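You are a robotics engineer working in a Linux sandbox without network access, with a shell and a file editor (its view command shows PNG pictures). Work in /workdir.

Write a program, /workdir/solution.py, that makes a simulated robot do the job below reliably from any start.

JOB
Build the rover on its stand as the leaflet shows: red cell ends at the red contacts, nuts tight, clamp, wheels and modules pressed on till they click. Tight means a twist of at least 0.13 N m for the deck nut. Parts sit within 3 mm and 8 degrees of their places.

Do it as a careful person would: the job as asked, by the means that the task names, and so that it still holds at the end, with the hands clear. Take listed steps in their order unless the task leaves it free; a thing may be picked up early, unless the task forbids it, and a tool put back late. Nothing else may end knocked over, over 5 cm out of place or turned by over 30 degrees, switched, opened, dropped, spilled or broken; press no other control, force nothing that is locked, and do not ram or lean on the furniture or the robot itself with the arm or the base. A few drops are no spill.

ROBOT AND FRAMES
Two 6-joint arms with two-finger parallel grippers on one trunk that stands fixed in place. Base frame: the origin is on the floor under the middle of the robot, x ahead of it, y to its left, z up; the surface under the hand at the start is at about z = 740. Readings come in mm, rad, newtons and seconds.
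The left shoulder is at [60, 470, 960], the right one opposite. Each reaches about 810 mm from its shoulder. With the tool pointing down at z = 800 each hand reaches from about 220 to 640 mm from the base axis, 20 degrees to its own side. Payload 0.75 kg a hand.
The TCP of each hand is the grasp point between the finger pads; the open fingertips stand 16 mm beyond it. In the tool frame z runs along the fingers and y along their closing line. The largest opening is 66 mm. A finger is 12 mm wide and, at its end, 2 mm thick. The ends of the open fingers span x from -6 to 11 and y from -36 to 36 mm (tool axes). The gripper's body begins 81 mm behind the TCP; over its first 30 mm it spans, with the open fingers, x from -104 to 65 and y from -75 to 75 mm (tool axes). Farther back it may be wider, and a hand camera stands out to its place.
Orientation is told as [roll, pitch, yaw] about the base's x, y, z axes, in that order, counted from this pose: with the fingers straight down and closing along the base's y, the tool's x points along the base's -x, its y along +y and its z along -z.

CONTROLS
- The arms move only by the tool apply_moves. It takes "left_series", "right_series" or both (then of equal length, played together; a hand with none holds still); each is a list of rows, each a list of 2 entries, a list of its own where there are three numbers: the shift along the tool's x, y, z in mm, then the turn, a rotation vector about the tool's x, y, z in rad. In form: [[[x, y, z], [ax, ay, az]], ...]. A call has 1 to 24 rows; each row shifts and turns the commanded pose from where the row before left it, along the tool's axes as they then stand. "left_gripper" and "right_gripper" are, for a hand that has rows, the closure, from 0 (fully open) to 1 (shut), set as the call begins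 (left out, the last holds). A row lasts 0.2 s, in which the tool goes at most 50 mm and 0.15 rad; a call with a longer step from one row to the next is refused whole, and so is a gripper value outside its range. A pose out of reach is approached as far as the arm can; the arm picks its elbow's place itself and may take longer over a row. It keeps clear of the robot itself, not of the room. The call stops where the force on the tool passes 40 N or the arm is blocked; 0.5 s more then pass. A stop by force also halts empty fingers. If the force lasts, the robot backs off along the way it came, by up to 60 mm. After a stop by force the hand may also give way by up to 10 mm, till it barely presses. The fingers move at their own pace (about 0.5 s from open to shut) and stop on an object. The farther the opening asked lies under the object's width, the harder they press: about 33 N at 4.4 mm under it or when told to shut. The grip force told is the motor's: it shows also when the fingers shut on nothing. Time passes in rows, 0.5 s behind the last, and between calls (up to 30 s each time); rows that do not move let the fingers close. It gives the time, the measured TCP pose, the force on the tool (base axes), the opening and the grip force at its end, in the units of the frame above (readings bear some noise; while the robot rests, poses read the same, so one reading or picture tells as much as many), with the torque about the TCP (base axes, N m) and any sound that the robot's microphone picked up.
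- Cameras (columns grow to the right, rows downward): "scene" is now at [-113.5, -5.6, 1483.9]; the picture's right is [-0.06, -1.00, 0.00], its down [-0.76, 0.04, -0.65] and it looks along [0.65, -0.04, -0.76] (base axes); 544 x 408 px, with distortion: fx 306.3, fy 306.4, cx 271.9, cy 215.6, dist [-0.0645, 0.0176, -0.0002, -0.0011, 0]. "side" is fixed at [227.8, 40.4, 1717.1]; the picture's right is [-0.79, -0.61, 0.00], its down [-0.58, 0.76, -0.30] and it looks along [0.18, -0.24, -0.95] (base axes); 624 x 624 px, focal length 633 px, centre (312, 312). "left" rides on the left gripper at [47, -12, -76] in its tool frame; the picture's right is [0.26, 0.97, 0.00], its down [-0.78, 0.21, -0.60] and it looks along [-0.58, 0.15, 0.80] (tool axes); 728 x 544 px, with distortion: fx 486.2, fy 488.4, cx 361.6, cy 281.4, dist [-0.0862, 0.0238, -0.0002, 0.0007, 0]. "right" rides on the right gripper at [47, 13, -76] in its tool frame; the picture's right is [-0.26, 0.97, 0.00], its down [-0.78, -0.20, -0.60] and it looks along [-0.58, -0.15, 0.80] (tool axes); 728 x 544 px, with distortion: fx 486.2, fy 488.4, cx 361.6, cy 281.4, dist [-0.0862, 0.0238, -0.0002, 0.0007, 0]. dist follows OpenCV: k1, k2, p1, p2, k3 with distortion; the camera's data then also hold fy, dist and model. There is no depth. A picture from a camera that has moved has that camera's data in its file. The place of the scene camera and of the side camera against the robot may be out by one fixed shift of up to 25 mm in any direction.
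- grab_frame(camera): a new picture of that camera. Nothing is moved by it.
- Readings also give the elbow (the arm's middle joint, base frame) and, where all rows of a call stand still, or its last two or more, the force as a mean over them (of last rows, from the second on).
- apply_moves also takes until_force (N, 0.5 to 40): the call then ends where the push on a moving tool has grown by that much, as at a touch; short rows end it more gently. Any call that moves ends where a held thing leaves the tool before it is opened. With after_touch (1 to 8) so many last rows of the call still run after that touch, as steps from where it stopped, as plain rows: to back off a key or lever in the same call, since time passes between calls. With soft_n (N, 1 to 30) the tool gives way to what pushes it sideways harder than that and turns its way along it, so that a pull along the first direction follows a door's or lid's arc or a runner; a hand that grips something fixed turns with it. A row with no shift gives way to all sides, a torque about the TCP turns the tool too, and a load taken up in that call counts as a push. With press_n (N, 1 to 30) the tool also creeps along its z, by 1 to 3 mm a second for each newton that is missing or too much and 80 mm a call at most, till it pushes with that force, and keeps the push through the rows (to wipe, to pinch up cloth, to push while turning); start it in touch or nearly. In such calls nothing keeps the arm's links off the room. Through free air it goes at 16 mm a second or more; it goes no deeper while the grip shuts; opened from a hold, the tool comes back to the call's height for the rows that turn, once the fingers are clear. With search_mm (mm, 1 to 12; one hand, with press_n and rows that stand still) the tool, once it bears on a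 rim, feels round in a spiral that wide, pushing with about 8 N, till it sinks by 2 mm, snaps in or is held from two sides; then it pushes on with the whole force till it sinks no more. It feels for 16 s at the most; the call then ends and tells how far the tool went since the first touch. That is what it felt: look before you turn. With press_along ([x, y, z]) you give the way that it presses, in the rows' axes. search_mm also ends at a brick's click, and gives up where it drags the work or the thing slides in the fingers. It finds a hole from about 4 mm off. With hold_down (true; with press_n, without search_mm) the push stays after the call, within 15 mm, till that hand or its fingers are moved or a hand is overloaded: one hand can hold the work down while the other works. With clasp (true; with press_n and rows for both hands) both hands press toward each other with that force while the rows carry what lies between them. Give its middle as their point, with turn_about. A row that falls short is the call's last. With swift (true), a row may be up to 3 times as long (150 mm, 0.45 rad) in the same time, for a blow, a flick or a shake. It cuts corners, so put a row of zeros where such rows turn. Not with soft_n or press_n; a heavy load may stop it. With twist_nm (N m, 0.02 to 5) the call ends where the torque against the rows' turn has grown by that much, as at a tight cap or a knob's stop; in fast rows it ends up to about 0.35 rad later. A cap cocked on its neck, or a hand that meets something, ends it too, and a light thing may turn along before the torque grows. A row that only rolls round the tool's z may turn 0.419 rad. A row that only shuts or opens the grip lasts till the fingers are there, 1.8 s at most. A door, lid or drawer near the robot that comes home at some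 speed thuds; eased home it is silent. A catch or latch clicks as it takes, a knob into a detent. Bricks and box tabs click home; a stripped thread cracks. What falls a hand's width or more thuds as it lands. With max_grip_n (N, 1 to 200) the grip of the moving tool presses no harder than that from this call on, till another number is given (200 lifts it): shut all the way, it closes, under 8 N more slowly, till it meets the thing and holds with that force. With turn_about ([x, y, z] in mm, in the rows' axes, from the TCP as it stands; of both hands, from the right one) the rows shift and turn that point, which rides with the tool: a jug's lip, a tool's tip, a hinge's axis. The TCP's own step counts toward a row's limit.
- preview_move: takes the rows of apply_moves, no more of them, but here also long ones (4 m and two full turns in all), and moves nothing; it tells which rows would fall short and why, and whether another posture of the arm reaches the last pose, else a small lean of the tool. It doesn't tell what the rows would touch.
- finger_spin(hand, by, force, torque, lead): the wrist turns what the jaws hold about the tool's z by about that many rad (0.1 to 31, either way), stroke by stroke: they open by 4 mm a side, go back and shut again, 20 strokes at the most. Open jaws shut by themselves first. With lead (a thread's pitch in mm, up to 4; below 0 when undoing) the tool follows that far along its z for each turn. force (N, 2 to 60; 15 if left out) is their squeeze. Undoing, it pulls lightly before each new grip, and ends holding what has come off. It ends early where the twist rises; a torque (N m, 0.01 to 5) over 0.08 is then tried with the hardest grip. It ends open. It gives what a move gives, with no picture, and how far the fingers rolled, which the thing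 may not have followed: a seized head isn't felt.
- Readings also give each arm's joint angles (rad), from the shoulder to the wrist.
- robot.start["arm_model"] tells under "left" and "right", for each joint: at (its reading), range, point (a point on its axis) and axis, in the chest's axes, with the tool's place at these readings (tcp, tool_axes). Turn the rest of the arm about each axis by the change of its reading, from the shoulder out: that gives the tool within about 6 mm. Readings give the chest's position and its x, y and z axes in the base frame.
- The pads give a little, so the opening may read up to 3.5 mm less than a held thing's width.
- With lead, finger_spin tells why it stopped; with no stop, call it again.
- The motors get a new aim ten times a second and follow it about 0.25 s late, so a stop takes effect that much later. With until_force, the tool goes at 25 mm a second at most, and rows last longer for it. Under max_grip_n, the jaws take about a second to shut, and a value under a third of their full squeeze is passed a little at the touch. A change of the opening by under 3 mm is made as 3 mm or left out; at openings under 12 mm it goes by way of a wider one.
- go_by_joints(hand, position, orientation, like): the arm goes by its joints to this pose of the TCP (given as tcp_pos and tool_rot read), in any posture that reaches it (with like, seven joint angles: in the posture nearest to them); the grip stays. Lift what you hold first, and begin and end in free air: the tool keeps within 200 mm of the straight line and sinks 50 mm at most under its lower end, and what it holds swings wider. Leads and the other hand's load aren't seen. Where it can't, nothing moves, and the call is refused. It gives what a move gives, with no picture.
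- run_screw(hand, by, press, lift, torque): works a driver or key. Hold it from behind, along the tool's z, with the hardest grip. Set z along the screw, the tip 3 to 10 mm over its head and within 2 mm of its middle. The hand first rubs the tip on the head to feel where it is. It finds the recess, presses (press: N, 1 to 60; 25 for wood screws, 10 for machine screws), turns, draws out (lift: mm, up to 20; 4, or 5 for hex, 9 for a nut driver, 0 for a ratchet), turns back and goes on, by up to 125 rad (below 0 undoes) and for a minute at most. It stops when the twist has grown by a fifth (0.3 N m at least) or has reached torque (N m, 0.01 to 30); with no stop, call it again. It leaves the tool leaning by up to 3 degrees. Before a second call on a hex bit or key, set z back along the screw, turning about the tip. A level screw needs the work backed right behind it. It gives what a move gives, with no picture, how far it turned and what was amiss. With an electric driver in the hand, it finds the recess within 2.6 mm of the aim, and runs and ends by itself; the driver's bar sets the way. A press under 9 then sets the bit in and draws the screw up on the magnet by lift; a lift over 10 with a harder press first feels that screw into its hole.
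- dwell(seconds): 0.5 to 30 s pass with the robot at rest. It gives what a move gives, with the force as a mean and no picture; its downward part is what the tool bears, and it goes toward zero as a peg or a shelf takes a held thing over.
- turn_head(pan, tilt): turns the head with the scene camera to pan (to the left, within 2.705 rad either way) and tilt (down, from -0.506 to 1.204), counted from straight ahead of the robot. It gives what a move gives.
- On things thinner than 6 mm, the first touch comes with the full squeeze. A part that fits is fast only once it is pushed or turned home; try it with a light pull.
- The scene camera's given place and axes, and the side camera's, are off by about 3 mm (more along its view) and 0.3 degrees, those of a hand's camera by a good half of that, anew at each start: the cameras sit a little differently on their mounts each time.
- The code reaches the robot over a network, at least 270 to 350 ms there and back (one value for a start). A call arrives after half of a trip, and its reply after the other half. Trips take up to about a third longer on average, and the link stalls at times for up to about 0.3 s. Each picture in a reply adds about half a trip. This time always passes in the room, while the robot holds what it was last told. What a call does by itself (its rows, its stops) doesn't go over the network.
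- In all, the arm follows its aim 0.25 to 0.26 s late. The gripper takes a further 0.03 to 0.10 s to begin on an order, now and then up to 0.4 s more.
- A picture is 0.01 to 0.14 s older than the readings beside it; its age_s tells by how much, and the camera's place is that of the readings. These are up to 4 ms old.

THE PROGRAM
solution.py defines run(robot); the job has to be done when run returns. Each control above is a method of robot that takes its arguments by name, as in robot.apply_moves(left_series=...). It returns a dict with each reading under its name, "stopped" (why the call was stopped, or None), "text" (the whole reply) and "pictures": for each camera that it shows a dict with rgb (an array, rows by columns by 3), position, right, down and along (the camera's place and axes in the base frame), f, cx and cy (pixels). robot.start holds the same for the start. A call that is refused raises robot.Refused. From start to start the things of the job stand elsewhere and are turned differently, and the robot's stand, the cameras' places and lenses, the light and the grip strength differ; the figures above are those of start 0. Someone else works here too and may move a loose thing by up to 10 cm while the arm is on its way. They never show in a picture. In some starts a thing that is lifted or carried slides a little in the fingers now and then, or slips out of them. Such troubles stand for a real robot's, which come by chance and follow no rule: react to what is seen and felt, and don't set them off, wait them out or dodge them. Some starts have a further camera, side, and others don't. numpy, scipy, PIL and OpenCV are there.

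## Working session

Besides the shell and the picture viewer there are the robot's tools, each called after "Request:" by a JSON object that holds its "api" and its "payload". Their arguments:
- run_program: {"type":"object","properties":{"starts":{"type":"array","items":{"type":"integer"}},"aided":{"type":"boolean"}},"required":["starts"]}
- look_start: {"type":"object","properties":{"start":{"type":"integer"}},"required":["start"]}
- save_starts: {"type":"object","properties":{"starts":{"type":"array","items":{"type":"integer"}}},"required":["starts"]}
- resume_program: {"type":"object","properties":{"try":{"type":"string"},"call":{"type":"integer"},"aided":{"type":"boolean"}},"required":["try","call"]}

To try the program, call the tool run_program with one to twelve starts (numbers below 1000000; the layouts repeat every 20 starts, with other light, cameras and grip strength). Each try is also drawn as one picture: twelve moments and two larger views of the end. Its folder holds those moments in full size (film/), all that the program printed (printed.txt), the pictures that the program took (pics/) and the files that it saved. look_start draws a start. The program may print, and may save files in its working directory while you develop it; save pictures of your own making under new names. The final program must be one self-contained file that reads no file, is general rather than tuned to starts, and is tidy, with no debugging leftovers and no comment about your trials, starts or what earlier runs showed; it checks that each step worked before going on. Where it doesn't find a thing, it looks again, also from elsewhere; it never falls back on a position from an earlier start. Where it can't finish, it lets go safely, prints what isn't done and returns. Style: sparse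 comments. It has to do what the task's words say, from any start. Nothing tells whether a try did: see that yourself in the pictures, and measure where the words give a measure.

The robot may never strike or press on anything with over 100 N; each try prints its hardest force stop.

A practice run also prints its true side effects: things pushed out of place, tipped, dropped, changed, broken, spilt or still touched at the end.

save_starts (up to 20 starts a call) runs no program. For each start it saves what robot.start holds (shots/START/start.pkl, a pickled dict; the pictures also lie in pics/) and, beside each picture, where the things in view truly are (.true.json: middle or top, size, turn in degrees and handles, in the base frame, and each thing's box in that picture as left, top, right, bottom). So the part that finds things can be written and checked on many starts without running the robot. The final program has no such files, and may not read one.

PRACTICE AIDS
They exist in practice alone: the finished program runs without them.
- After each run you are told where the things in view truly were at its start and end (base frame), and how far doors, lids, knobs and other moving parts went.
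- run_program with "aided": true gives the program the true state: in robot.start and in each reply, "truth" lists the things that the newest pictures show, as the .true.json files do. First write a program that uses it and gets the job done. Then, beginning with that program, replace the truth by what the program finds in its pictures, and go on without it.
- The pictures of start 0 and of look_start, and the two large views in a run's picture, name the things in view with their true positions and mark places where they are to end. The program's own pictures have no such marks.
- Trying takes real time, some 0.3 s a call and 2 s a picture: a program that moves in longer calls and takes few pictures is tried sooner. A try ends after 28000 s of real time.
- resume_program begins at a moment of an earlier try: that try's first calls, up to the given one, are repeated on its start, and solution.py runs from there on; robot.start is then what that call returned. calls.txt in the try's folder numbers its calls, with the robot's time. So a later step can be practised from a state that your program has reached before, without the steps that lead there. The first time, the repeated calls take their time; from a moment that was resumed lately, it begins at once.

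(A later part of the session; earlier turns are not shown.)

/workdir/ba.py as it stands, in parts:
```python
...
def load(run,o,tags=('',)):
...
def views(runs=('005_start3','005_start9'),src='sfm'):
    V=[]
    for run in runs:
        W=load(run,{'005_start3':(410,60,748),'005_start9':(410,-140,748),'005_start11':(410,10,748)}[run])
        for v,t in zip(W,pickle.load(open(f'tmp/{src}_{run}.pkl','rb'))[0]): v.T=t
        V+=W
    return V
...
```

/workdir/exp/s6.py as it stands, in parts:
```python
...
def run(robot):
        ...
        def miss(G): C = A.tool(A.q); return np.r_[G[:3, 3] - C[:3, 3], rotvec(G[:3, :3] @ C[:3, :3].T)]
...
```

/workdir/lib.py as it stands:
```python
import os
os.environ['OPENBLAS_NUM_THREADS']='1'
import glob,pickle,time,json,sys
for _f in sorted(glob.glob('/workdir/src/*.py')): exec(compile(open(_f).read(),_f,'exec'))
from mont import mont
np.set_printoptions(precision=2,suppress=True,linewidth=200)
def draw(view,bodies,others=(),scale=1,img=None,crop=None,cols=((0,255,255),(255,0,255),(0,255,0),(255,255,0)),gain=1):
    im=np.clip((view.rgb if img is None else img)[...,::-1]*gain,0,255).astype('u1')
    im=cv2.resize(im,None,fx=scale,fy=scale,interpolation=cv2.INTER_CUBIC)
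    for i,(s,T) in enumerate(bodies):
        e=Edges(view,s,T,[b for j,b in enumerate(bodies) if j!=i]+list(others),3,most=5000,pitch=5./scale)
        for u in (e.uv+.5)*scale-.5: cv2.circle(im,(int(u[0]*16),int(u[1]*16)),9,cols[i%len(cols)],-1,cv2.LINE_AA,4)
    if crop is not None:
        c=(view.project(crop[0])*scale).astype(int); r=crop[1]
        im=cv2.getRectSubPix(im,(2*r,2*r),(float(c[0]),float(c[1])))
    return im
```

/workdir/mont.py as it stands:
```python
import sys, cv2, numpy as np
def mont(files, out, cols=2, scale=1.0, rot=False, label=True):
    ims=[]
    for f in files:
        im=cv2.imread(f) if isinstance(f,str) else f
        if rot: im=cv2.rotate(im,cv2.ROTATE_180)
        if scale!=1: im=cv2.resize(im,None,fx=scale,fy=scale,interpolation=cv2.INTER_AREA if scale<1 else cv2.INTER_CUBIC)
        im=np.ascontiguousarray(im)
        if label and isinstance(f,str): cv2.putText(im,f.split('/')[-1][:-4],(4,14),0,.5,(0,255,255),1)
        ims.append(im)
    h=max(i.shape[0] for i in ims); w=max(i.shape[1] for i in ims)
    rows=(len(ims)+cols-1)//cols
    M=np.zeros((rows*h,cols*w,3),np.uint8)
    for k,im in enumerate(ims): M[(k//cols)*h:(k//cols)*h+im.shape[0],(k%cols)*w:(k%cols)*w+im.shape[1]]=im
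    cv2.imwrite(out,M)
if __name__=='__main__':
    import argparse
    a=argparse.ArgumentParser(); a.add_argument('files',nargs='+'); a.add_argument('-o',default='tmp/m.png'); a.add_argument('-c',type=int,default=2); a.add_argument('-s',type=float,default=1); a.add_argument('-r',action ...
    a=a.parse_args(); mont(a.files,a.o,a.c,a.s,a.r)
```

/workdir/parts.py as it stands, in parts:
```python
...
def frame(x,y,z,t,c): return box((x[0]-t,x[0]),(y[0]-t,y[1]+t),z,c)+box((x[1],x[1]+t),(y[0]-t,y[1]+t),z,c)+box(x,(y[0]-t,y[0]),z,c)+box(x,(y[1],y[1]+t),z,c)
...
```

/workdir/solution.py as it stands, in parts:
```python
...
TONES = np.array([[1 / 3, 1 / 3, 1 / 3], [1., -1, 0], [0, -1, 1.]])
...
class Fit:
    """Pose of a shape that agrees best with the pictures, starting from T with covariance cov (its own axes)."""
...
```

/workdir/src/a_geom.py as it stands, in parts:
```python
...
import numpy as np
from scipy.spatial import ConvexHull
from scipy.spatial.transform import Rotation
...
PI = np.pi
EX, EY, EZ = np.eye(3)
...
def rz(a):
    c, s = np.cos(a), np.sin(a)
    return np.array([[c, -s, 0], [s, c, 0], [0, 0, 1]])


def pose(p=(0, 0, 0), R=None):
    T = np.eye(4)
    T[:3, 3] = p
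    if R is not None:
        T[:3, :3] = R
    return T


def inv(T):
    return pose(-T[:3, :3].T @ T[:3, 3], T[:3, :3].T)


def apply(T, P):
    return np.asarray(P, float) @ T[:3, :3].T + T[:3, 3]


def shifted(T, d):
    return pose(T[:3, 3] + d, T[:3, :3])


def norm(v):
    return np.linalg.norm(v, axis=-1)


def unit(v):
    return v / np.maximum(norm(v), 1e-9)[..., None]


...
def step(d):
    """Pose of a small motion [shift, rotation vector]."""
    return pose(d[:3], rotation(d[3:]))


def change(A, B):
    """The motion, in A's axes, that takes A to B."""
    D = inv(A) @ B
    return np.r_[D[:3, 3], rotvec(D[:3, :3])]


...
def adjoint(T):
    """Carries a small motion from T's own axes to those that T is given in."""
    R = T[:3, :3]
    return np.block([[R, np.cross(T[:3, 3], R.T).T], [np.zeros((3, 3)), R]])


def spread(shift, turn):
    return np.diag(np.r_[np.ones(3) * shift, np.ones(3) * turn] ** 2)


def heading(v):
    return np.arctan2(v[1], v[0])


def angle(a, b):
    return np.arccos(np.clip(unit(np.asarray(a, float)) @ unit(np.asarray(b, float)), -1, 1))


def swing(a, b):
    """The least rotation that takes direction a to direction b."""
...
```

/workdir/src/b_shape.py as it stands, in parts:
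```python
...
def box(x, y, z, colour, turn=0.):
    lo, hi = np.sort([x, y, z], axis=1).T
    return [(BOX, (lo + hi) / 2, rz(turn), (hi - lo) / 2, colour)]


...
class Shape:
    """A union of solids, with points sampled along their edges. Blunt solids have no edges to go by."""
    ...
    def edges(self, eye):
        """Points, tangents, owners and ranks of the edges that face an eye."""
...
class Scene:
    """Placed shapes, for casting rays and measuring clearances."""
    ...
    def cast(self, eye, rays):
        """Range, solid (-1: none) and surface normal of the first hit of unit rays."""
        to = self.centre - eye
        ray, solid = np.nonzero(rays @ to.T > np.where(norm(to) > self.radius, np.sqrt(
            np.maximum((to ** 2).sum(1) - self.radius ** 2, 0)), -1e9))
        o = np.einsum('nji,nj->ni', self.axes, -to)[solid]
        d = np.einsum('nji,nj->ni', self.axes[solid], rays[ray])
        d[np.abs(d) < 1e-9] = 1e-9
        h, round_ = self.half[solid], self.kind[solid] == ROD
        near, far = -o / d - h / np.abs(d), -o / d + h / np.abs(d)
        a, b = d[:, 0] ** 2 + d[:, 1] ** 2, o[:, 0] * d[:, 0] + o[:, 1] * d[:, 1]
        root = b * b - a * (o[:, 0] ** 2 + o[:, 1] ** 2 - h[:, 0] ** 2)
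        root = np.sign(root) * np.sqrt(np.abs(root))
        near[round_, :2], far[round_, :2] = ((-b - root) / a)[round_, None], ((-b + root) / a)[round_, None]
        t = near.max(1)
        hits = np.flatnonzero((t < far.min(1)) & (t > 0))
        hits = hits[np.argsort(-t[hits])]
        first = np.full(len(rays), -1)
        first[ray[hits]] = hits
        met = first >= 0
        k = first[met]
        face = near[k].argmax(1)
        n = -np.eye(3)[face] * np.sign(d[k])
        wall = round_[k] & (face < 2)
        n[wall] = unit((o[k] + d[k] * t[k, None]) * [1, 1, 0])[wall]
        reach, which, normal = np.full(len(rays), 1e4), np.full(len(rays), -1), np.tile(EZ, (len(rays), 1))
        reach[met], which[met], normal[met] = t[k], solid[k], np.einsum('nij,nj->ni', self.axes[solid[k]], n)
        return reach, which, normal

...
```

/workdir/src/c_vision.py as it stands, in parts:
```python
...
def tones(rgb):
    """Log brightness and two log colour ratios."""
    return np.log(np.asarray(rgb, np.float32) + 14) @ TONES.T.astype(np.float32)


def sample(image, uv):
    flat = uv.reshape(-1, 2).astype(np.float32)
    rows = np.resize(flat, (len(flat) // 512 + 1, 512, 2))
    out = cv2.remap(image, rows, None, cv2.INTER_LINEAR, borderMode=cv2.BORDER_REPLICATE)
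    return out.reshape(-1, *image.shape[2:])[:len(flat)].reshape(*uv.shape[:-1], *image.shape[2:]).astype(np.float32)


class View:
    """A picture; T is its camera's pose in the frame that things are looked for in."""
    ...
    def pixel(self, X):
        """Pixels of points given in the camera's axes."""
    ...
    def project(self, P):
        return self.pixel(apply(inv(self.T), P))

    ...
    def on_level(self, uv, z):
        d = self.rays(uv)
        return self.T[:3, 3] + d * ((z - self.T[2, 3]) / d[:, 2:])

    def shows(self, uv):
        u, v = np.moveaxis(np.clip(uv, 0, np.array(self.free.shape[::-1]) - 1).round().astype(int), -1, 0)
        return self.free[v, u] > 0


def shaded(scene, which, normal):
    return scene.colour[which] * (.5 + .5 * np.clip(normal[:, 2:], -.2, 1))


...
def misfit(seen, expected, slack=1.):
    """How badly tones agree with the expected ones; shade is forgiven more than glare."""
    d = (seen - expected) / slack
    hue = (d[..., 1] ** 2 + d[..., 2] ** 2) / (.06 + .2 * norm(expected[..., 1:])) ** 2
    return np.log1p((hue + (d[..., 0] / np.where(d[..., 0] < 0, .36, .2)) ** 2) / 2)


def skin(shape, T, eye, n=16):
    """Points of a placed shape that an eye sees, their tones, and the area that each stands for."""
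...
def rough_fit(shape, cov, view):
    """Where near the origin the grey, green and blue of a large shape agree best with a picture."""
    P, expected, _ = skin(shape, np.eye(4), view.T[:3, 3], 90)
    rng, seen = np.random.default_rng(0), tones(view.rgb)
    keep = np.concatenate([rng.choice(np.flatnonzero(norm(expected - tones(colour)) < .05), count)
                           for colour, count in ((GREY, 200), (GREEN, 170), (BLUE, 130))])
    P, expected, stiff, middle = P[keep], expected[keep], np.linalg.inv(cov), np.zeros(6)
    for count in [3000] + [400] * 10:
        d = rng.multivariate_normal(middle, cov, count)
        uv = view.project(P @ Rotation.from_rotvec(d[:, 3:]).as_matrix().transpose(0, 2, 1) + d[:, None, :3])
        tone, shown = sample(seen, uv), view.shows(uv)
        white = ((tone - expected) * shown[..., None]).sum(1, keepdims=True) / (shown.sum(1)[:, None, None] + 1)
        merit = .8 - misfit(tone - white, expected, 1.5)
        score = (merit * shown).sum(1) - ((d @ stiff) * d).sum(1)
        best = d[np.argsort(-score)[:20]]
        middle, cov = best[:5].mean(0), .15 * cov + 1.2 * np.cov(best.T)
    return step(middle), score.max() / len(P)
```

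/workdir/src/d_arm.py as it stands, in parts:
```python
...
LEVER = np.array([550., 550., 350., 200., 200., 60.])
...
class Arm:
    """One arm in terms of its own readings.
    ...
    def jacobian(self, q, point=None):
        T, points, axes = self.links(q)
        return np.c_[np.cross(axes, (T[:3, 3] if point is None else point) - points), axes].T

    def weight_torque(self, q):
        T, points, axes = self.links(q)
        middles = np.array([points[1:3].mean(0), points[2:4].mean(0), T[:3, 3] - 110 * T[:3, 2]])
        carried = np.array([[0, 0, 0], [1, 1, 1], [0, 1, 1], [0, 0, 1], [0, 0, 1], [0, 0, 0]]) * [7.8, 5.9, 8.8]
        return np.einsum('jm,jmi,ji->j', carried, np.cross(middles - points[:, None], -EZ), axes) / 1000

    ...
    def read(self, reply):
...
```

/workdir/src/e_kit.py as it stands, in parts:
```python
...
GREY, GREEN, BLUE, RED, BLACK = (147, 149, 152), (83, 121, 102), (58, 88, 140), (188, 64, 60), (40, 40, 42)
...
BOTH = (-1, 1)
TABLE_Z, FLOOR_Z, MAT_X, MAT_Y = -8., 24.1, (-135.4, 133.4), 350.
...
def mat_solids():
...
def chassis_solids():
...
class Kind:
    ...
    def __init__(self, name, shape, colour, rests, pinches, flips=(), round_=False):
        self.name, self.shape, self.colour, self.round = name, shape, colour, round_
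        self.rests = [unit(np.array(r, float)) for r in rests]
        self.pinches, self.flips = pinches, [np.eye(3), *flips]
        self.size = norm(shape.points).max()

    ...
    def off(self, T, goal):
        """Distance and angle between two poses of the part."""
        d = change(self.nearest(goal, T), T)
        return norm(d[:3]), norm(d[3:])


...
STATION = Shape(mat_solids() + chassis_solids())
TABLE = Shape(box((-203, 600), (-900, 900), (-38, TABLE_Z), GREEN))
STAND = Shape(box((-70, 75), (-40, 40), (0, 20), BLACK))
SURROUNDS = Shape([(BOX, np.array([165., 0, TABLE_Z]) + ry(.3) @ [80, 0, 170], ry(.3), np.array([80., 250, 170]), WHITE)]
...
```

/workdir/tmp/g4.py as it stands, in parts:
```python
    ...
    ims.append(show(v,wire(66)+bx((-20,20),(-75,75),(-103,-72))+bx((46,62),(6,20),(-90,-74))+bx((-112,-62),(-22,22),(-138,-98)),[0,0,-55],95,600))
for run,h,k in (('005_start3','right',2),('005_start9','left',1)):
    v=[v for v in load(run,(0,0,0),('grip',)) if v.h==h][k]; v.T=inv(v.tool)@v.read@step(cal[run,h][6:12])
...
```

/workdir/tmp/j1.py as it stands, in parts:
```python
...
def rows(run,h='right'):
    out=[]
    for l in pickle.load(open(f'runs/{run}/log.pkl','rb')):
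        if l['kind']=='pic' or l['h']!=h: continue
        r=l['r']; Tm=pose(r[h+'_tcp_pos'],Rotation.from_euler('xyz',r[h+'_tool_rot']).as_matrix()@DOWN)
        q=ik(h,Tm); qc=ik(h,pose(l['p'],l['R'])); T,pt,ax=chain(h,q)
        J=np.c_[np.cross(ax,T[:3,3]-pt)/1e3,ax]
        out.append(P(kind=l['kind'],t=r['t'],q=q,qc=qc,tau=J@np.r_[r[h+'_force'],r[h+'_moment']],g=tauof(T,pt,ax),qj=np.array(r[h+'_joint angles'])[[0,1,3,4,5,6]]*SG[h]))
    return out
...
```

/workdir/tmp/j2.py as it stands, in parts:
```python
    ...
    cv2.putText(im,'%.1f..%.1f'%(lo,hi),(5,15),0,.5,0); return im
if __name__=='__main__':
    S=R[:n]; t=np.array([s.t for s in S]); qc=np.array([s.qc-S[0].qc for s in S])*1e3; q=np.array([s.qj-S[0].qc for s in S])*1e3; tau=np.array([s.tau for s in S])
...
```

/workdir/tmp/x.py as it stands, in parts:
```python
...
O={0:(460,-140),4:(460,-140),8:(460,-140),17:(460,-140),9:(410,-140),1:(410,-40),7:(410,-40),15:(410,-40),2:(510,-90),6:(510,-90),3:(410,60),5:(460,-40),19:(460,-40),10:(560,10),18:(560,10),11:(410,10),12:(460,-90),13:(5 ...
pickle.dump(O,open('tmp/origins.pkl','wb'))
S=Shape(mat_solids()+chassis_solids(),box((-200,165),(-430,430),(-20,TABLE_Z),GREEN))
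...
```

View /workdir/tmp/m.png

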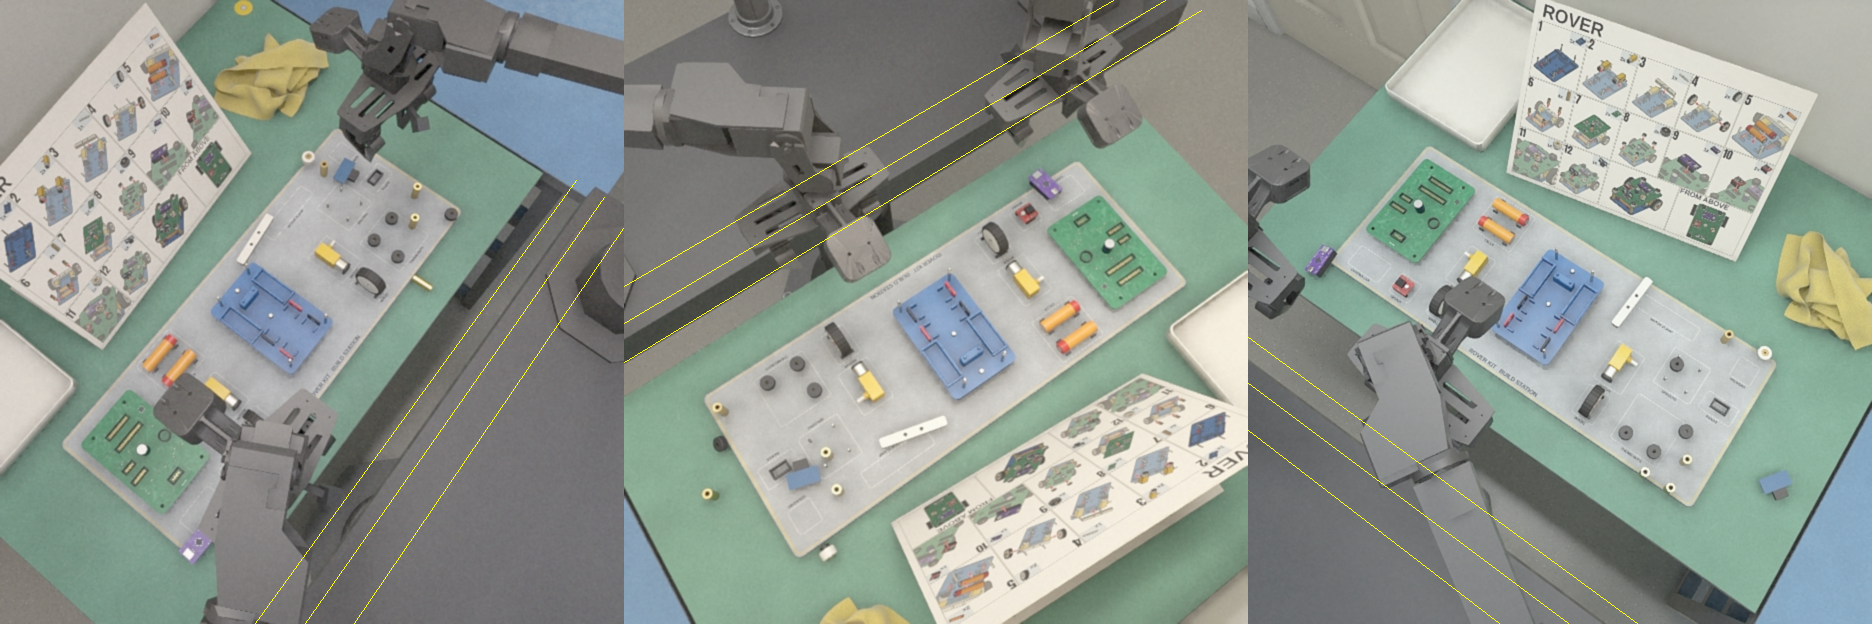

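```bash
cd /workdir && cat > src/f_world.py <<'E'


# ---------------------------------------------------------------- what is known of the bench

FINGER_HULLS = ([(x, y, 19.5) for x in (-3, 7.5) for y in (0, 2)] + [(x, y, -45) for x in (-17, 19.5) for y in (3, 32)],
                [(x, y, z) for x, z in ((18, -31), (41.5, -64), (-20, -62), (-15, -31)) for y in (3, 40)])
AREA = np.array([[-200., -450.], [175., 450.]])


class Hand:
    """An arm as it truly stands in the station's frame.

    A Kalman filter learns from the arm's pictures where its base stands, how its camera is mounted, and how its
    joints differ from their readings: by an offset, by the load and by the angle. The rest is a passing error.
    """
    BASE, PASSING, MOUNT, OFFSET, LOAD, GAIN = range(6)
    MIDDLE = np.array([0, .8, 1, 0, 1.3, 0])
    REST = spread(.15, .0008)

    def __init__(self, arm, picture, base):
        self.arm, self.side, self.base = arm, arm.side, base
        self.told_mount = inv(arm.tool(arm.q)) @ View(picture).T
        self.errors, self.seen_at = np.zeros((6, 6)), arm.q
        self.cov = block_diag(spread([15, 15, 6], [.008, .008, .03]), self.REST, spread([1.2, 1.2, 1.8], .003),
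                              spread(.02, .045), spread(.002, .002), spread(.002, .002))
        self.load = self.grip = self.grip_cov = self.pinch = None

    def bend(self, q):
        e = self.errors
        return e[self.OFFSET] + e[self.LOAD] * self.arm.weight_torque(q) + e[self.GAIN] * (q - self.MIDDLE)

    def tool(self, q=None):
        q = self.arm.q if q is None else q
        return self.base @ self.arm.tool(q + self.bend(q)) @ step(self.errors[self.PASSING])

    @property
    def mount(self):
        return self.told_mount @ step(self.errors[self.MOUNT])

    def joints(self, T):
        ideal = self.arm.joints(inv(self.base) @ T @ inv(step(self.errors[self.PASSING])))[0]
        return ideal - self.bend(ideal - self.bend(ideal))

    def to_base(self, motion):
        return np.r_[motion[:3] @ self.base[:3, :3], motion[3:] @ self.base[:3, :3]]

    def view(self, picture):
        view = View(picture)
        q = self.arm.q = self.arm.joints(view.T @ inv(self.told_mount))[0]
        keep = np.exp(-np.abs(q - self.seen_at) @ LEVER / 150)
        fade = np.repeat([1, keep, 1, 1, 1, 1], 6)
        self.errors[self.PASSING] *= keep
        self.cov *= np.outer(fade, fade)
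        self.cov[6:12, 6:12] += (1.1 - keep ** 2) * self.REST
        view.T, self.seen_at = self.tool() @ self.mount, q
        for hull, side in itertools.product(FINGER_HULLS, BOTH):
            P = (np.array(hull) + [0, self.arm.width / 2, 0]) * [1, side, 1]
            P = (P[:, None, None] + (P[:, None] - P[:, None, None]) * np.linspace(0, 1, 8)[:, None]).reshape(-1, 3)
            outline_ = cv2.convexHull(np.clip(view.pixel(apply(inv(self.mount), P)), -9000, 9000).astype(np.int32))
            cv2.fillConvexPoly(view.free, outline_, 0)
            cv2.polylines(view.free, [outline_], True, 0, 14)
        return view

    def effects(self):
        """How each error moves the station as the camera sees it."""
        q, tool = self.arm.q, self.tool()
        J = adjoint(self.base) @ self.arm.jacobian(q + self.bend(q), np.zeros(3))
        return -np.hstack([np.eye(6), adjoint(tool), adjoint(tool @ self.mount), J,
                           J * self.arm.weight_torque(q), J * (q - self.MIDDLE)])

    def doubt(self):
        H = self.effects()
        return H @ self.cov @ H.T

    def learn(self, view, station, info):
        H, S = self.effects(), self.doubt()
        gain, camera = self.cov @ H.T @ np.linalg.inv(S), inv(station) @ view.T
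        self.cov -= gain @ (S - np.linalg.inv(np.linalg.inv(S) + info)) @ gain.T
        for _ in range(3):
            self.errors += (gain @ change(np.eye(4), self.tool() @ self.mount @ inv(camera))).reshape(6, 6)
            self.base, self.errors[self.BASE] = step(self.errors[self.BASE]) @ self.base, 0
        view.T = self.tool() @ self.mount

    def unsettle(self, shift):
        """Allows for the station having slid."""
        self.cov[:6, :6] += spread([shift, shift, .01], [1e-5, 1e-5, shift / 200])


@lru_cache(maxsize=60)
def heights(shape, placed):
    """Lowest corner and cells of a placed shape's height map, at 1 mm."""
    T = np.frombuffer(placed).reshape(4, 4)
    P, scene = apply(T, shape.hull), Scene([(shape, T)])
    low = np.maximum(np.floor(P[:, :2].min(0)), Relief.CORNER).astype(int)
    size = np.maximum(np.minimum(np.ceil(P[:, :2].max(0)) + 1, Relief.CORNER + Relief.SIZE).astype(int) - low, 1)
    cells, eye = np.c_[np.indices(size).reshape(2, -1).T + low, np.zeros(size.prod())], np.array([0, 0, 1e6])
    z = []
    for chunk in np.array_split(unit(cells - eye), 1 + len(cells) // 8000):
        reach, which, _ = scene.cast(eye, chunk)
        z.append(np.where(which >= 0, eye[2] + reach * chunk[:, 2], TABLE_Z))
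    return low - Relief.CORNER, np.concatenate(z).reshape(size).astype(np.float32)


class Relief:
    """The height of the highest thing over each spot of the bench, and within some distances of it."""
    CORNER, SIZE = np.array([-380, -600]), np.array([720, 1200])
    WIDENED = (0, 1, 3, 6, 11, 17)

    def __init__(self, bodies):
        z = np.full(self.SIZE, TABLE_Z, np.float32)
        for shape, T in bodies:
            (i, j), patch = heights(shape, T.tobytes())
            window = z[i:i + patch.shape[0], j:j + patch.shape[1]]
            np.maximum(window, patch[:window.shape[0], :window.shape[1]], out=window)
        layers = [z]
        for r in np.diff(self.WIDENED):
            layers.append(cv2.dilate(layers[-1], (norm(np.indices((2 * r + 1,) * 2).T - r) < r + .3).astype(np.uint8)))
        self.layers = np.array(layers)

    def under(self, P, layer=0):
        i, j = (np.clip((P[..., k] - self.CORNER[k] + .5).astype(int), 0, self.SIZE[k] - 1) for k in (0, 1))
        return self.layers[layer, i, j]

    def dropped(self, shape, T):
        P = apply(T, shape.points)
        return shifted(T, EZ * (self.under(P) - P[:, 2]).max())


class Part:
    def __init__(self, kind, T, views=(), host=None):
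        self.kind, self.T, self.views, self.host = kind, T, list(views), host
        self.fitted = False

    @property
    def body(self):
        return self.kind.shape, self.T


def world_spread(T, shift, turn):
    """Covariance, in a pose's own axes, of shifts and turns along the station's axes."""
    A = adjoint(pose(R=T[:3, :3].T))
    return A @ spread(shift, turn) @ A.T


class Finder:
    """Finds loose parts in pictures: by colour, then by colour patterns, then by edges."""
    CELL = 4

    def __init__(self, fixed):
        self.fixed, self.ground = fixed, Relief(fixed)

    def prepare(self, view, bodies):
        """Evens out a picture's light, and notes how well the known things explain it."""
        size = view.free.shape[1] // self.CELL, view.free.shape[0] // self.CELL
        uv = np.indices(size).T.reshape(-1, 2) * self.CELL + (self.CELL - 1) / 2
        scene, rays = Scene(self.fixed + bodies), view.rays(uv)
        reach, which, normal = scene.cast(view.T[:3, 3], rays)
        expected = tones(shaded(scene, which, normal)).reshape(*size[::-1], 3)
        seen = tones(cv2.resize(view.rgb, size, interpolation=cv2.INTER_AREA))
        view.spots = (view.T[:3, 3] + rays * reach[:, None]).reshape(expected.shape).astype(np.float32)
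        inside = (np.abs(view.spots[..., :2] - AREA.mean(0)) < np.ptp(AREA, axis=0) / 2 + 5).all(2)
        view.inside = inside & view.shows(uv).reshape(inside.shape)
        plain = view.inside & (normal[:, 2] > .9).reshape(inside.shape) & (expected[..., 0] > 4.3)
        light = np.median((seen - expected)[plain], 0) * np.ones_like(seen) if plain.any() else 0 * seen
        for blur in (40, 14):
            weight = (plain * np.exp(-2 * misfit(seen - light, expected)))[..., None].astype(np.float32)
            smooth = cv2.GaussianBlur(np.dstack([(seen - expected - light) * weight, weight]), (0, 0), blur)
            light = light + smooth[..., :3] / (smooth[..., 3:] + .02)
        gain = np.exp(-light @ np.linalg.inv(TONES).T).astype(np.float32)
        view.gain, view.coarse = gain, tones(cv2.resize(view.rgb, size, interpolation=cv2.INTER_AREA) * gain)
        near = [np.roll(expected, shift, axis) for shift in (-1, 0, 1) for axis in (0, 1)]
        view.unexplained = (np.min([misfit(view.coarse, e) for e in near], 0) * view.inside).astype(np.float32)

    def explain(self, view, part):
        uv = view.project(apply(part.T, part.kind.shape.hull)) / self.CELL
        cv2.fillConvexPoly(view.unexplained, cv2.convexHull(np.clip(uv, -999, 999).astype(np.int32)), 0)

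    def evidence(self, view, P, expected):
        """How much better the given tones explain a picture at some points than the known things do."""
        uv = view.project(P)
        small = (uv + .5) / self.CELL - .5
        seen = tones(sample(view.rgb, uv) * sample(view.gain, small))
        return (sample(view.unexplained, small) - misfit(seen, expected)) * view.shows(uv)

    def hints(self, kind, view):
        """Strengths and places of the patches that have a kind's colour."""
        like = np.min([misfit(view.coarse, tones(np.array(kind.colour) * f)) for f in (1, .7)], 0)
        gain = np.maximum(view.unexplained - like, -.3) * view.inside
        width = kind.girth * view.focal[0] / self.CELL / max(view.T[2, 3], 100)
        gain = cv2.GaussianBlur(gain.astype(np.float32), (0, 0), width * .3)
        peaks = (gain == cv2.dilate(gain, np.ones((int(width) | 1,) * 2))) & (gain > .2) & view.inside
        P = view.spots[peaks]
        up = view.T[:3, 3] - P
        return zip(gain[peaks], P + up / up[:, 2:] * min(kind.girth * .6, 18))

    def guesses(self, kind, view, place):
        """The resting poses near a place whose colours suit a picture best."""
        eye, found = view.T[:3, 3], []
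        shifts = np.c_[np.indices((7, 7)).reshape(2, -1).T - 3, np.zeros(49)] * np.clip(kind.size / 7, 2.5, 6)
        for n, rest in enumerate(kind.rests):
            for yaw in np.arange(1 if kind.round and abs(rest[2]) > .99 else 24) * PI / 12:
                T = pose(place, rz(yaw) @ swing(rest, EZ))
                for _ in range(2):
                    T = self.ground.dropped(kind.shape, T)
                    T = pose(eye + (place - eye) * (T[2, 3] - eye[2]) / (place[2] - eye[2]), T[:3, :3])
                P, expected, area = skin(kind.shape, T, eye, 14)
                score = self.evidence(view, P + shifts[:, None], expected).sum(1) * area
                found.append((score.max(), n, shifted(T, shifts[score.argmax()])))
        chosen = []
        for score, n, T in sorted(found, key=lambda f: -f[0]):
            if score > .6 * max(f[0] for f in found) and all(kind.off(T, other)[1] > .5 for other in chosen):
                chosen.append(self.ground.dropped(kind.shape, T))
        return chosen[:4]

    def settle(self, kind, T, views, bodies, shift=3., turn=.15):
        """Fits a lying part; one that may lie flat is taken to."""
        others = self.fixed + bodies
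        loose = Fit(kind.shape, T, spread(shift, turn), views, others, most=400)
        rest = max([F @ r for r in kind.rests for F in kind.flips], key=lambda r: r @ loose.T[2, :3])
        if kind.round and abs(rest[2]) < .99:
            rest = rz(heading(loose.T[2, :2])) @ rest
        flat = pose(loose.T[:3, 3], swing(loose.T[:3, :3] @ rest, EZ) @ loose.T[:3, :3])
        sunk = self.ground.dropped(kind.shape, flat)
        lies = abs(sunk[2, 3] - flat[2, 3]) < 3 + 3 * (len(views) == 1)
        if lies:
            eye = views[-1].T[:3, 3]
            flat[:3, 3] = eye + (flat[:3, 3] - eye) * (sunk[2, 3] - eye[2]) / (flat[2, 3] - eye[2])
        tight = Fit(kind.shape, flat, world_spread(flat, [1.5, 1.5, .15 if lies else 2], [.003, .003, .1]), views,
                    others, most=400)
        return tight if tight.score > .9 * loose.score - 3 else loose

    def showing(self, kind, T, views, most=3):
        """The views that show a pose best, from different sides."""
        P = apply(T, kind.shape.hull)
        worth = {v: v.shows(v.project(P)).mean() ** 2 / norm(v.T[:3, 3] - T[:3, 3]) for v in views
                 if v.shows(v.project(P)).mean() > .4}
        chosen = []
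        while worth and len(chosen) < most:
            chosen.append(max(worth, key=worth.get))
            sight = chosen[-1].T[:3, 3] - T[:3, 3]
            worth = {v: w * min(1, angle(v.T[:3, 3] - T[:3, 3], sight) / .4) for v, w in worth.items() if v not in chosen}
        return chosen[::-1]

    def identify(self, kind, view, place, views, bodies):
        """The likeliest part of a kind near a place: its merit, its evidence and the part."""
        best = 0, 0, None
        for T in self.guesses(kind, view, place):
            chosen = self.showing(kind, T, views) or [view]
            fit = self.settle(kind, T, chosen, bodies)
            skins = [skin(kind.shape, fit.T, v.T[:3, 3], 24) for v in chosen]
            gains = [self.evidence(v, P, expected) for v, (P, expected, _) in zip(chosen, skins)]
            gain = np.concatenate(gains)
            merit = fit.share * np.clip(gain.sum() / max(np.count_nonzero(gain), 1), 0, 1.5)
            total = fit.share * sum(g.sum() * s[2] for g, s in zip(gains, skins)) / len(chosen)
            if total > best[1] and fit.count > 20:
                best = merit, total, Part(kind, fit.T, chosen)
        return best

    def search(self, kind, count, views, bodies, tries=5):
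        """Up to so many parts of a kind that the known things don't account for."""
        hints = sorted([(s, P, v) for v in views for s, P in self.hints(kind, v)], key=lambda h: -h[0])
        tried, found = [], []
        for strength, place, view in hints:
            sure = [f for f in found if f[0] > .6]
            if len(sure) >= count or len(tried) >= count + tries:
                break
            if any(norm(place - f[2].T[:3, 3]) < kind.size + 3 for f in sure) or sum(norm(place - p) < 12 for p in tried) > 1:
                continue
            tried.append(place)
            found.append(self.identify(kind, view, place, views, bodies))
        parts = []
        for merit, total, part in sorted([f for f in found if f[0] > .3], key=lambda f: -f[0]):
            if len(parts) < count and all(norm(part.T[:3, 3] - p.T[:3, 3]) > .9 * kind.girth for p in parts):
                parts.append(part)
                part.merit = merit
                for view in views:
                    self.explain(view, part)
        return parts
E
python3 - <<'E'
s=open('/workdir/src/a_geom.py').read()
s=s.replace("from scipy.spatial import","from scipy.linalg import block_diag\nfrom scipy.spatial import")
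open('/workdir/src/a_geom.py','w').write(s)
s=open('/workdir/src/e_kit.py').read()
s=s.replace("self.size = norm(shape.points).max()","self.size, self.girth = norm(shape.hull).max(), np.median(np.ptp(shape.hull, axis=0))")
s=s.replace("STAND = Shape","BENCH = Shape(mat_solids() + chassis_solids(), box((-200, 165), (-430, 430), (-20, TABLE_Z), GREEN))\nSTAND = Shape")
open('/workdir/src/e_kit.py','w').write(s)
s=open('/workdir/src/b_shape.py').read()
s=s.replace("""        ray, solid = np.nonzero(rays @ to.T > np.where(norm(to) > self.radius, np.sqrt(
            np.maximum((to ** 2).sum(1) - self.radius ** 2, 0)), -1e9))""","""        ray, solid = np.nonzero(rays @ to.T > np.where(norm(to) > self.radius, np.sqrt(
            np.maximum((to ** 2).sum(1) - self.radius ** 2, 0)), -1e9))""")
open('/workdir/src/b_shape.py','w').write(s)
E
cat > tmp/w1.py <<'E'
from lib import *
O=pickle.load(open('tmp/origins.pkl','rb'))
def replay(run,every=1,verbose=True):
    s=int(run.split('start')[1]); log=[l for l in pickle.load(open(f'runs/{run}/log.pkl','rb')) if l['kind']=='pic' and l['tag']=='']
    V=[]; hands={}
    for l in log[::every]:
        h=l['h']
        if h not in hands:
            a=Arm(None,1 if h=='left' else -1); a.read(l['r']); hands[h]=Hand(a,l['pic'],pose([-O[s][0]+10,-O[s][1]-10,-748]))
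        H=hands[h]; H.arm.read(l['r']); t=time.time(); v=H.view(l['pic']); T0=v.T.copy(); S=H.doubt(); T=np.eye(4); cov=S
        A=adjoint(inv(v.T@pose([0,0,200]))); sd=np.sqrt(np.trace((A@S@A.T)[:3,:3])); sc=0
        if sd>6:
            T,sc=rough_fit(BENCH,S,v); cov=S*(5/sd)**2
        f=Fit(STATION,T,cov,[v],[(TABLE,np.eye(4))]); H.learn(v,f.T,f.info*min(1,150/max(f.count,1)))
        if verbose: print(h[0],'sd%.2f sc%.2f n%d sh%.2f'%(sd,sc,f.count,f.share),change(T0@inv(H.mount),v.T@inv(H.mount))*[1,1,1,1e3,1e3,1e3],'%.2fs'%(time.time()-t))
        V.append(v)
    for H in hands.values(): print(H.errors[2:]*[[1,1,1,1e3,1e3,1e3],[1e3]*6,[1e3]*6,[1e3]*6],np.sqrt(np.diag(H.cov))[12:15])
    return V
if __name__=='__main__': replay('005_start9',2)
E
./py tmp/w1.py
```

```text
Traceback (most recent call last):
  File "/workdir/tmp/w1.py", line 19, in <module>
    if __name__=='__main__': replay('005_start9',2)
                             ~~~~~~^^^^^^^^^^^^^^^^
  File "/workdir/tmp/w1.py", line 13, in replay
    T,sc=rough_fit(BENCH,S,v); cov=S*(5/sd)**2
         ~~~~~~~~~^^^^^^^^^^^
  File "/workdir/src/c_vision.py", line 207, in rough_fit
    keep = np.concatenate([rng.choice(np.flatnonzero(norm(expected - tones(colour)) < .05), count)
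                           ~~~~~~~~~~^^^^^^^^^^^^^^^^^^^^^^^^^^^^^^^^^^^^^^^^^^^^^^^^^^^^^^^^^^^^^
  File "numpy/random/_generator.pyx", line 869, in numpy.random._generator.Generator.choice
ValueError: a cannot be empty unless no samples are taken
```

```bash
cd /workdir && python3 - <<'E'
s=open('/workdir/src/c_vision.py').read()
a=s.index("    P, expected, _ = skin(shape, np.eye(4), view.T[:3, 3], 90)"); b=s.index("    P, expected, stiff, middle")
s=s[:a]+'''    P, expected, _ = skin(shape, np.eye(4), view.T[:3, 3] * [1, 1, 0] + [0, 0, 2000], 130)
    rng, seen = np.random.default_rng(0), tones(view.rgb)
    chance = norm(view.project(P) - view.middle) < 1.2 * norm(view.middle)
    chances = [(norm(expected - tones(colour)) < .05) * (chance + .01) for colour in (GREY, GREEN, BLUE)]
    keep = np.concatenate([rng.choice(len(P), count, p=p / p.sum()) for p, count in zip(chances, (300, 200, 150))])
'''+s[b:]
open('/workdir/src/c_vision.py','w').write(s)
E
./py tmp/w1.py
```

```text
l sd34.63 sc0.04 n430 sh0.06 [  -0.28   13.18   40.62 -106.26   74.47   39.93] 0.65s
l sd13.24 sc-0.03 n251 sh0.05 [ -7.35 -11.69  -8.37  29.72  26.77  -2.78] 0.50s
l sd3.51 sc0.00 n695 sh0.09 [  4.58   0.39   2.47 -14.6   -9.12  -8.36] 0.04s
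l sd3.07 sc0.00 n480 sh0.05 [-3.32 -0.53 -1.23 -0.74  5.62 -3.57] 0.03s
l sd1.97 sc0.00 n725 sh0.04 [-1.02 -0.07  1.84 -9.89 -3.89 -3.15] 0.04s
l sd1.42 sc0.00 n826 sh0.05 [ 0.79  0.6   0.16 -0.12  3.41 -1.63] 0.04s
l sd1.34 sc0.00 n706 sh0.05 [-0.23  0.09 -0.53 -0.94  0.36  0.79] 0.03s
l sd1.72 sc0.00 n900 sh0.04 [-0.07 -0.54  1.03 -2.15  1.43 -0.59] 0.06s
l sd1.01 sc0.00 n762 sh0.03 [-0.49 -0.13  0.5   2.05 -2.62  0.17] 0.03s
l sd0.85 sc0.00 n900 sh0.01 [ 0.13  0.04 -0.09  0.75  0.34  0.15] 0.04s
l sd0.77 sc0.00 n853 sh0.03 [ 0.17 -0.2  -0.39  1.49  1.19  0.63] 0.04s
l sd0.79 sc0.00 n900 sh0.02 [-0.33 -0.19  0.21  0.83 -1.11  0.84] 0.04s
l sd0.79 sc0.00 n900 sh0.03 [-0.2   0.13 -0.03  0.29  0.49 -0.35] 0.04s
l sd0.62 sc0.00 n839 sh0.01 [ 0.02 -0.08  0.1   0.18 -0.54 -0.47] 0.03s
l sd0.53 sc0.00 n900 sh0.02 [ 0.05 -0.14  0.02 -0.19 -0.33 -0.15] 0.04s
l sd0.64 sc0.00 n900 sh0.05 [ 0.24  0.09 -0.21 -1.03 -3.89 -2.99] 0.03s
r sd34.13 sc0.27 n0 sh0.00 [ 16.25  14.68 -33.28 -10.42  20.39   7.14] 0.48s
r sd32.72 sc0.21 n0 sh0.00 [  30.06   -5.54  -31.78   53.99  -10.1  -130.17] 0.48s
r sd34.64 sc0.28 n747 sh0.21 [  8.81  49.52 -10.99 -89.37  90.93 -28.71] 0.51s
r sd9.08 sc-0.11 n810 sh0.02 [  6.22   5.91 -17.58  24.92  55.3  -61.28] 0.51s
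r sd5.89 sc0.00 n900 sh0.02 [ 0.23  1.28 -1.09  1.37  3.5  -0.78] 0.07s
r sd2.20 sc0.00 n900 sh0.03 [0.09 0.29 0.76 2.65 1.05 2.32] 0.06s
r sd2.51 sc0.00 n900 sh0.02 [-0.23  0.01  0.17  0.15  0.04  0.38] 0.06s
r sd2.88 sc0.00 n900 sh0.04 [-0.44 -0.49  1.34  1.2   1.69  0.14] 0.06s
r sd1.89 sc0.00 n900 sh0.02 [ 0.94 -0.64 -0.48 -3.16 -1.06 -2.42] 0.04s
r sd1.56 sc0.00 n900 sh0.02 [ 0.23 -0.58 -0.64  0.25  1.38 -2.08] 0.05s
r sd1.39 sc0.00 n900 sh0.02 [-0.06  0.36 -0.    0.88  0.84  0.95] 0.04s
r sd1.26 sc0.00 n900 sh0.02 [-0.12 -0.02 -0.17  0.16  1.21 -0.77] 0.04s
r sd1.32 sc0.00 n900 sh0.02 [-0.12 -0.08 -0.16 -0.4  -0.16 -0.47] 0.04s
r sd1.31 sc0.00 n900 sh0.04 [-0.03 -0.12  0.42  1.65  1.58  0.88] 0.04s
r sd1.09 sc0.00 n900 sh0.03 [ 0.28  0.07  0.27 -0.17 -0.81  0.27] 0.04s
r sd1.15 sc0.00 n900 sh0.02 [-0.37 -0.55  0.22 -1.65  2.34  0.89] 0.04s
[[ -1.36   0.28   3.73  -0.92  -2.28  -1.01]
 [-34.2   40.04  -6.97  23.04  24.84  33.84]
 [  0.     4.27   0.01  -0.36  -0.39   0.  ]
 [  0.27   0.93  -1.81   0.56   1.     1.02]] [0.48 0.5  0.72]
[[ -0.64  -0.83  -2.48   0.71  -0.32  -0.52]
 [ 22.39 -79.73 -36.9  101.82 295.72 -96.17]
 [  0.    -3.74  -0.75  -0.04  -0.17   0.  ]
 [ -0.48   0.19  -0.77   0.04  -0.08  -0.14]] [0.74 0.74 0.98]
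```

```bash
cd /workdir && python3 - <<'E'
s=open('tmp/w1.py').read()
s=s.replace("    for l in log[::every]:","""    def miss(l):
        v=View(l['pic']); return norm(v.on_level([[364,330]],760)[0,:2]-O[s])
    first=[min([l for l in log if l['h']==h],key=miss) for h in ('left','right')]
    for l in first+[l for l in log[::every] if not any(l is f for f in first)]:""")
s=s.replace("if sd>6:","if len(V)<2:")
open('tmp/w1.py','w').write(s)
E
./py tmp/w1.py
```

```text
l sd38.98 sc0.15 n900 sh0.64 [ -5.51  15.29  -2.44  -1.89 -11.03  11.94] 0.67s
r sd34.47 sc0.13 n900 sh0.61 [  9.81   4.27  14.36  28.85 -37.56   5.33] 0.52s
l sd12.69 sc0.00 n471 sh0.73 [ -2.04   4.01  -0.18 -17.21  -7.41 -12.8 ] 0.03s
l sd3.67 sc0.00 n414 sh0.85 [-0.63 -0.9  -0.83  1.76 -4.23 -1.21] 0.03s
l sd1.50 sc0.00 n855 sh0.73 [ 0.19  1.07 -0.19  3.15  0.48  3.75] 0.03s
l sd0.62 sc0.00 n760 sh0.65 [-0.06  0.21  0.07  0.09 -0.23 -0.32] 0.03s
l sd0.68 sc0.00 n900 sh0.73 [-0.08  0.21 -0.28 -0.34  0.74  0.1 ] 0.03s
l sd0.69 sc0.00 n900 sh0.62 [ 0.19 -0.21  0.5  -0.78  0.66 -0.56] 0.04s
l sd0.57 sc0.00 n900 sh0.59 [-0.08  0.24  0.05  0.11 -1.24 -0.55] 0.04s
l sd0.57 sc0.00 n900 sh0.61 [ 0.1  -0.18  0.09 -0.03  0.39 -0.23] 0.04s
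l sd0.42 sc0.00 n900 sh0.61 [-0.14  0.1   0.02  0.51 -0.65  0.27] 0.04s
l sd0.42 sc0.00 n900 sh0.67 [-0.01  0.12  0.07 -0.24  0.07 -0.1 ] 0.04s
l sd0.36 sc0.00 n900 sh0.67 [-0.27  0.03 -0.03 -0.19 -0.03  0.45] 0.05s
l sd0.44 sc0.00 n900 sh0.65 [-0.05  0.01 -0.21  0.02 -0.43 -0.15] 0.04s
l sd0.50 sc0.00 n900 sh0.59 [ 0.13 -0.05  0.15  0.24 -0.08  0.13] 0.04s
l sd0.39 sc0.00 n900 sh0.61 [-0.01 -0.08  0.11 -0.1   0.01 -0.37] 0.04s
l sd0.35 sc0.00 n900 sh0.58 [ 0.15 -0.1  -0.1  -0.11 -0.14  0.29] 0.04s
l sd0.38 sc0.00 n900 sh0.57 [-0.04 -0.25  0.11  0.52  0.29  0.44] 0.04s
r sd10.69 sc0.00 n900 sh0.75 [ 1.25 -1.59  0.55  1.68  0.43  2.27] 0.05s
r sd2.53 sc0.00 n900 sh0.76 [ 0.98 -0.05  0.61  0.74  2.34  0.56] 0.04s
r sd1.83 sc0.00 n900 sh0.75 [ 0.5  -0.17  0.35 -0.45  1.83  2.34] 0.04s
r sd0.54 sc0.00 n900 sh0.71 [ 0.03  0.08 -0.15  0.28 -0.51 -0.18] 0.03s
r sd1.25 sc0.00 n900 sh0.57 [ 0.02 -0.19 -0.25 -3.18 -0.58 -1.46] 0.03s
r sd0.61 sc0.00 n900 sh0.65 [ 0.25  0.15  0.08 -0.38 -0.04 -0.22] 0.03s
r sd0.51 sc0.00 n900 sh0.59 [-0.08  0.18 -0.07  0.18  0.06  0.36] 0.04s
r sd0.60 sc0.00 n900 sh0.60 [ 0.1  -0.35  0.06 -0.18  0.02  0.18] 0.04s
r sd0.44 sc0.00 n900 sh0.64 [ 0.15 -0.11  0.06  0.03  0.7   0.25] 0.04s
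r sd0.39 sc0.00 n900 sh0.60 [-0.05  0.01 -0.06 -0.19 -0.23 -0.39] 0.05s
r sd0.44 sc0.00 n900 sh0.60 [ 0.02 -0.06  0.06  0.71 -0.36  0.23] 0.05s
r sd0.42 sc0.00 n900 sh0.60 [-0.12  0.19 -0.15 -0.45 -0.16  0.42] 0.05s
r sd0.40 sc0.00 n900 sh0.64 [-0.32 -0.21 -0.    0.17  0.26  0.18] 0.05s
r sd0.36 sc0.00 n900 sh0.59 [-0.04 -0.01  0.19 -0.08 -0.18  0.22] 0.05s
r sd0.38 sc0.00 n900 sh0.64 [ 0.03 -0.11 -0.28  0.37 -0.44 -0.29] 0.05s
[[ 0.56 -0.35  2.84  0.6   1.94  1.16]
 [-6.73 -0.21 -0.58 18.53 -0.2  -8.2 ]
 [ 0.    0.4  -0.38 -0.31  0.44  0.  ]
 [ 1.22  0.31  0.91  0.52 -0.15  0.25]] [0.28 0.32 0.47]
[[  0.8   -0.54  -0.97   0.46   1.89   1.18]
 [  8.34  -1.26  -2.79 -43.32  -1.73  12.82]
 [  0.     0.19  -0.58  -0.06   0.37   0.  ]
 [ -0.19  -0.12   0.96  -0.1    0.4   -0.19]] [0.23 0.24 0.4 ]
```

```bash
cd /workdir && cat > tmp/w2.py <<'E'
import sys; sys.path.insert(0,'tmp')
from w1 import *
I=np.eye(4)
KIT=[(DECK,1),(MOTOR,2),(CELL,2),(WHEEL,2),(CONTROLLER,1),(DRIVER,1),(RANGE,1),(CLAMP,1),(SOUNDER,1),(SPACER,4),(NUT,4)]
def show(parts,F):
    ims=[]
    for p in parts:
        v=p.views[-1]; s=int(np.clip(200/(p.kind.size*486/norm(v.T[:3,3]-p.T[:3,3]))/1.7,1,4))
        im=draw(v,[p.body],F.fixed,s,crop=(p.T[:3,3],150),gain=1.2); cv2.putText(im,'%s %.2f'%(p.kind.name,getattr(p,'merit',0)),(3,14),0,.5,(0,0,255),1); ims.append(im)
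    mont(ims,'tmp/m.png',7,.9)
if __name__=='__main__':
    V=replay(sys.argv[1],3,False); t=time.time()
    F=Finder([(STATION,I),(TABLE,I),(STAND,I)]); print('relief',time.time()-t); t=time.time()
    for v in V: F.prepare(v,[])
    print(len(V),'prepare',time.time()-t); parts=[]
    for k,n in KIT:
        t=time.time(); got=F.search(k,n,V,[p.body for p in parts]); parts+=got
        for p in got: print(k.name,'%.2f'%p.merit,p.T[:3,3],p.T[2,:3],round(heading(p.T[:,0]),2))
        print('   %d/%d %.1fs'%(len(got),n,time.time()-t))
    show(parts,F)
E
./py tmp/w2.py 005_start9
```

```text
[[ 0.57 -0.34  2.67  0.51  1.7   1.02]
 [-6.71 -0.17  0.61 18.53 -1.02 -9.33]
 [ 0.    0.32  0.02 -0.49 -0.67  0.  ]
 [-0.24  0.26  0.03  0.26 -0.04 -0.12]] [0.34 0.39 0.59]
[[  0.82  -0.62  -0.58   0.41   1.74   1.16]
 [  9.74   0.12  -2.09 -42.38  -0.71  11.81]
 [  0.    -0.18  -0.65   0.01   0.43   0.  ]
 [ -0.19   0.53   0.08   0.19  -0.38   0.06]] [0.27 0.27 0.43]
relief 0.299713134765625
23 prepare 0.9129347801208496
   0/1 0.0s
motor 0.77 [   1.12 -140.45   11.35] [-0.05  0.01  1.  ] 0.01
motor 0.59 [  1.21 141.19  10.72] [-0.02 -1.   -0.02] 0.0
   2/2 2.2s
cell 1.01 [105.6  150.25   8.97] [ 1.  0. -0.] -1.33
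cell 0.88 [ 65.2  149.95   9.04] [1. 0. 0.] -1.57
   2/2 0.3s
wheel 0.43 [-89.13 142.37  25.22] [ 1.  0. -0.] -1.57
   1/2 0.4s
controller 0.90 [-101.93  332.57   13.33] [0. 0. 1.] -2.88
   1/1 0.3s
driver 0.91 [-126.22  179.28   13.29] [-0.  0.  1.] -1.36
   1/1 0.3s
   0/1 2.3s
clamp 0.74 [ 105.09 -141.1     4.99] [ 0. -0.  1.] 0.72
   1/1 0.9s
sounder 0.55 [  91.1  -312.47   11.44] [-0. -0.  1.] 0.0
   1/1 0.3s
spacer 0.98 [ 124.17 -212.3    16.92] [ 0. -0.  1.] -0.0
spacer 0.93 [  86.17 -216.29   16.91] [ 0. -0.  1.] -0.0
   2/4 2.2s
nut 0.50 [ -18.15 -268.42    7.69] [0.04 0.05 1.  ] -0.0
   1/4 1.1s
```

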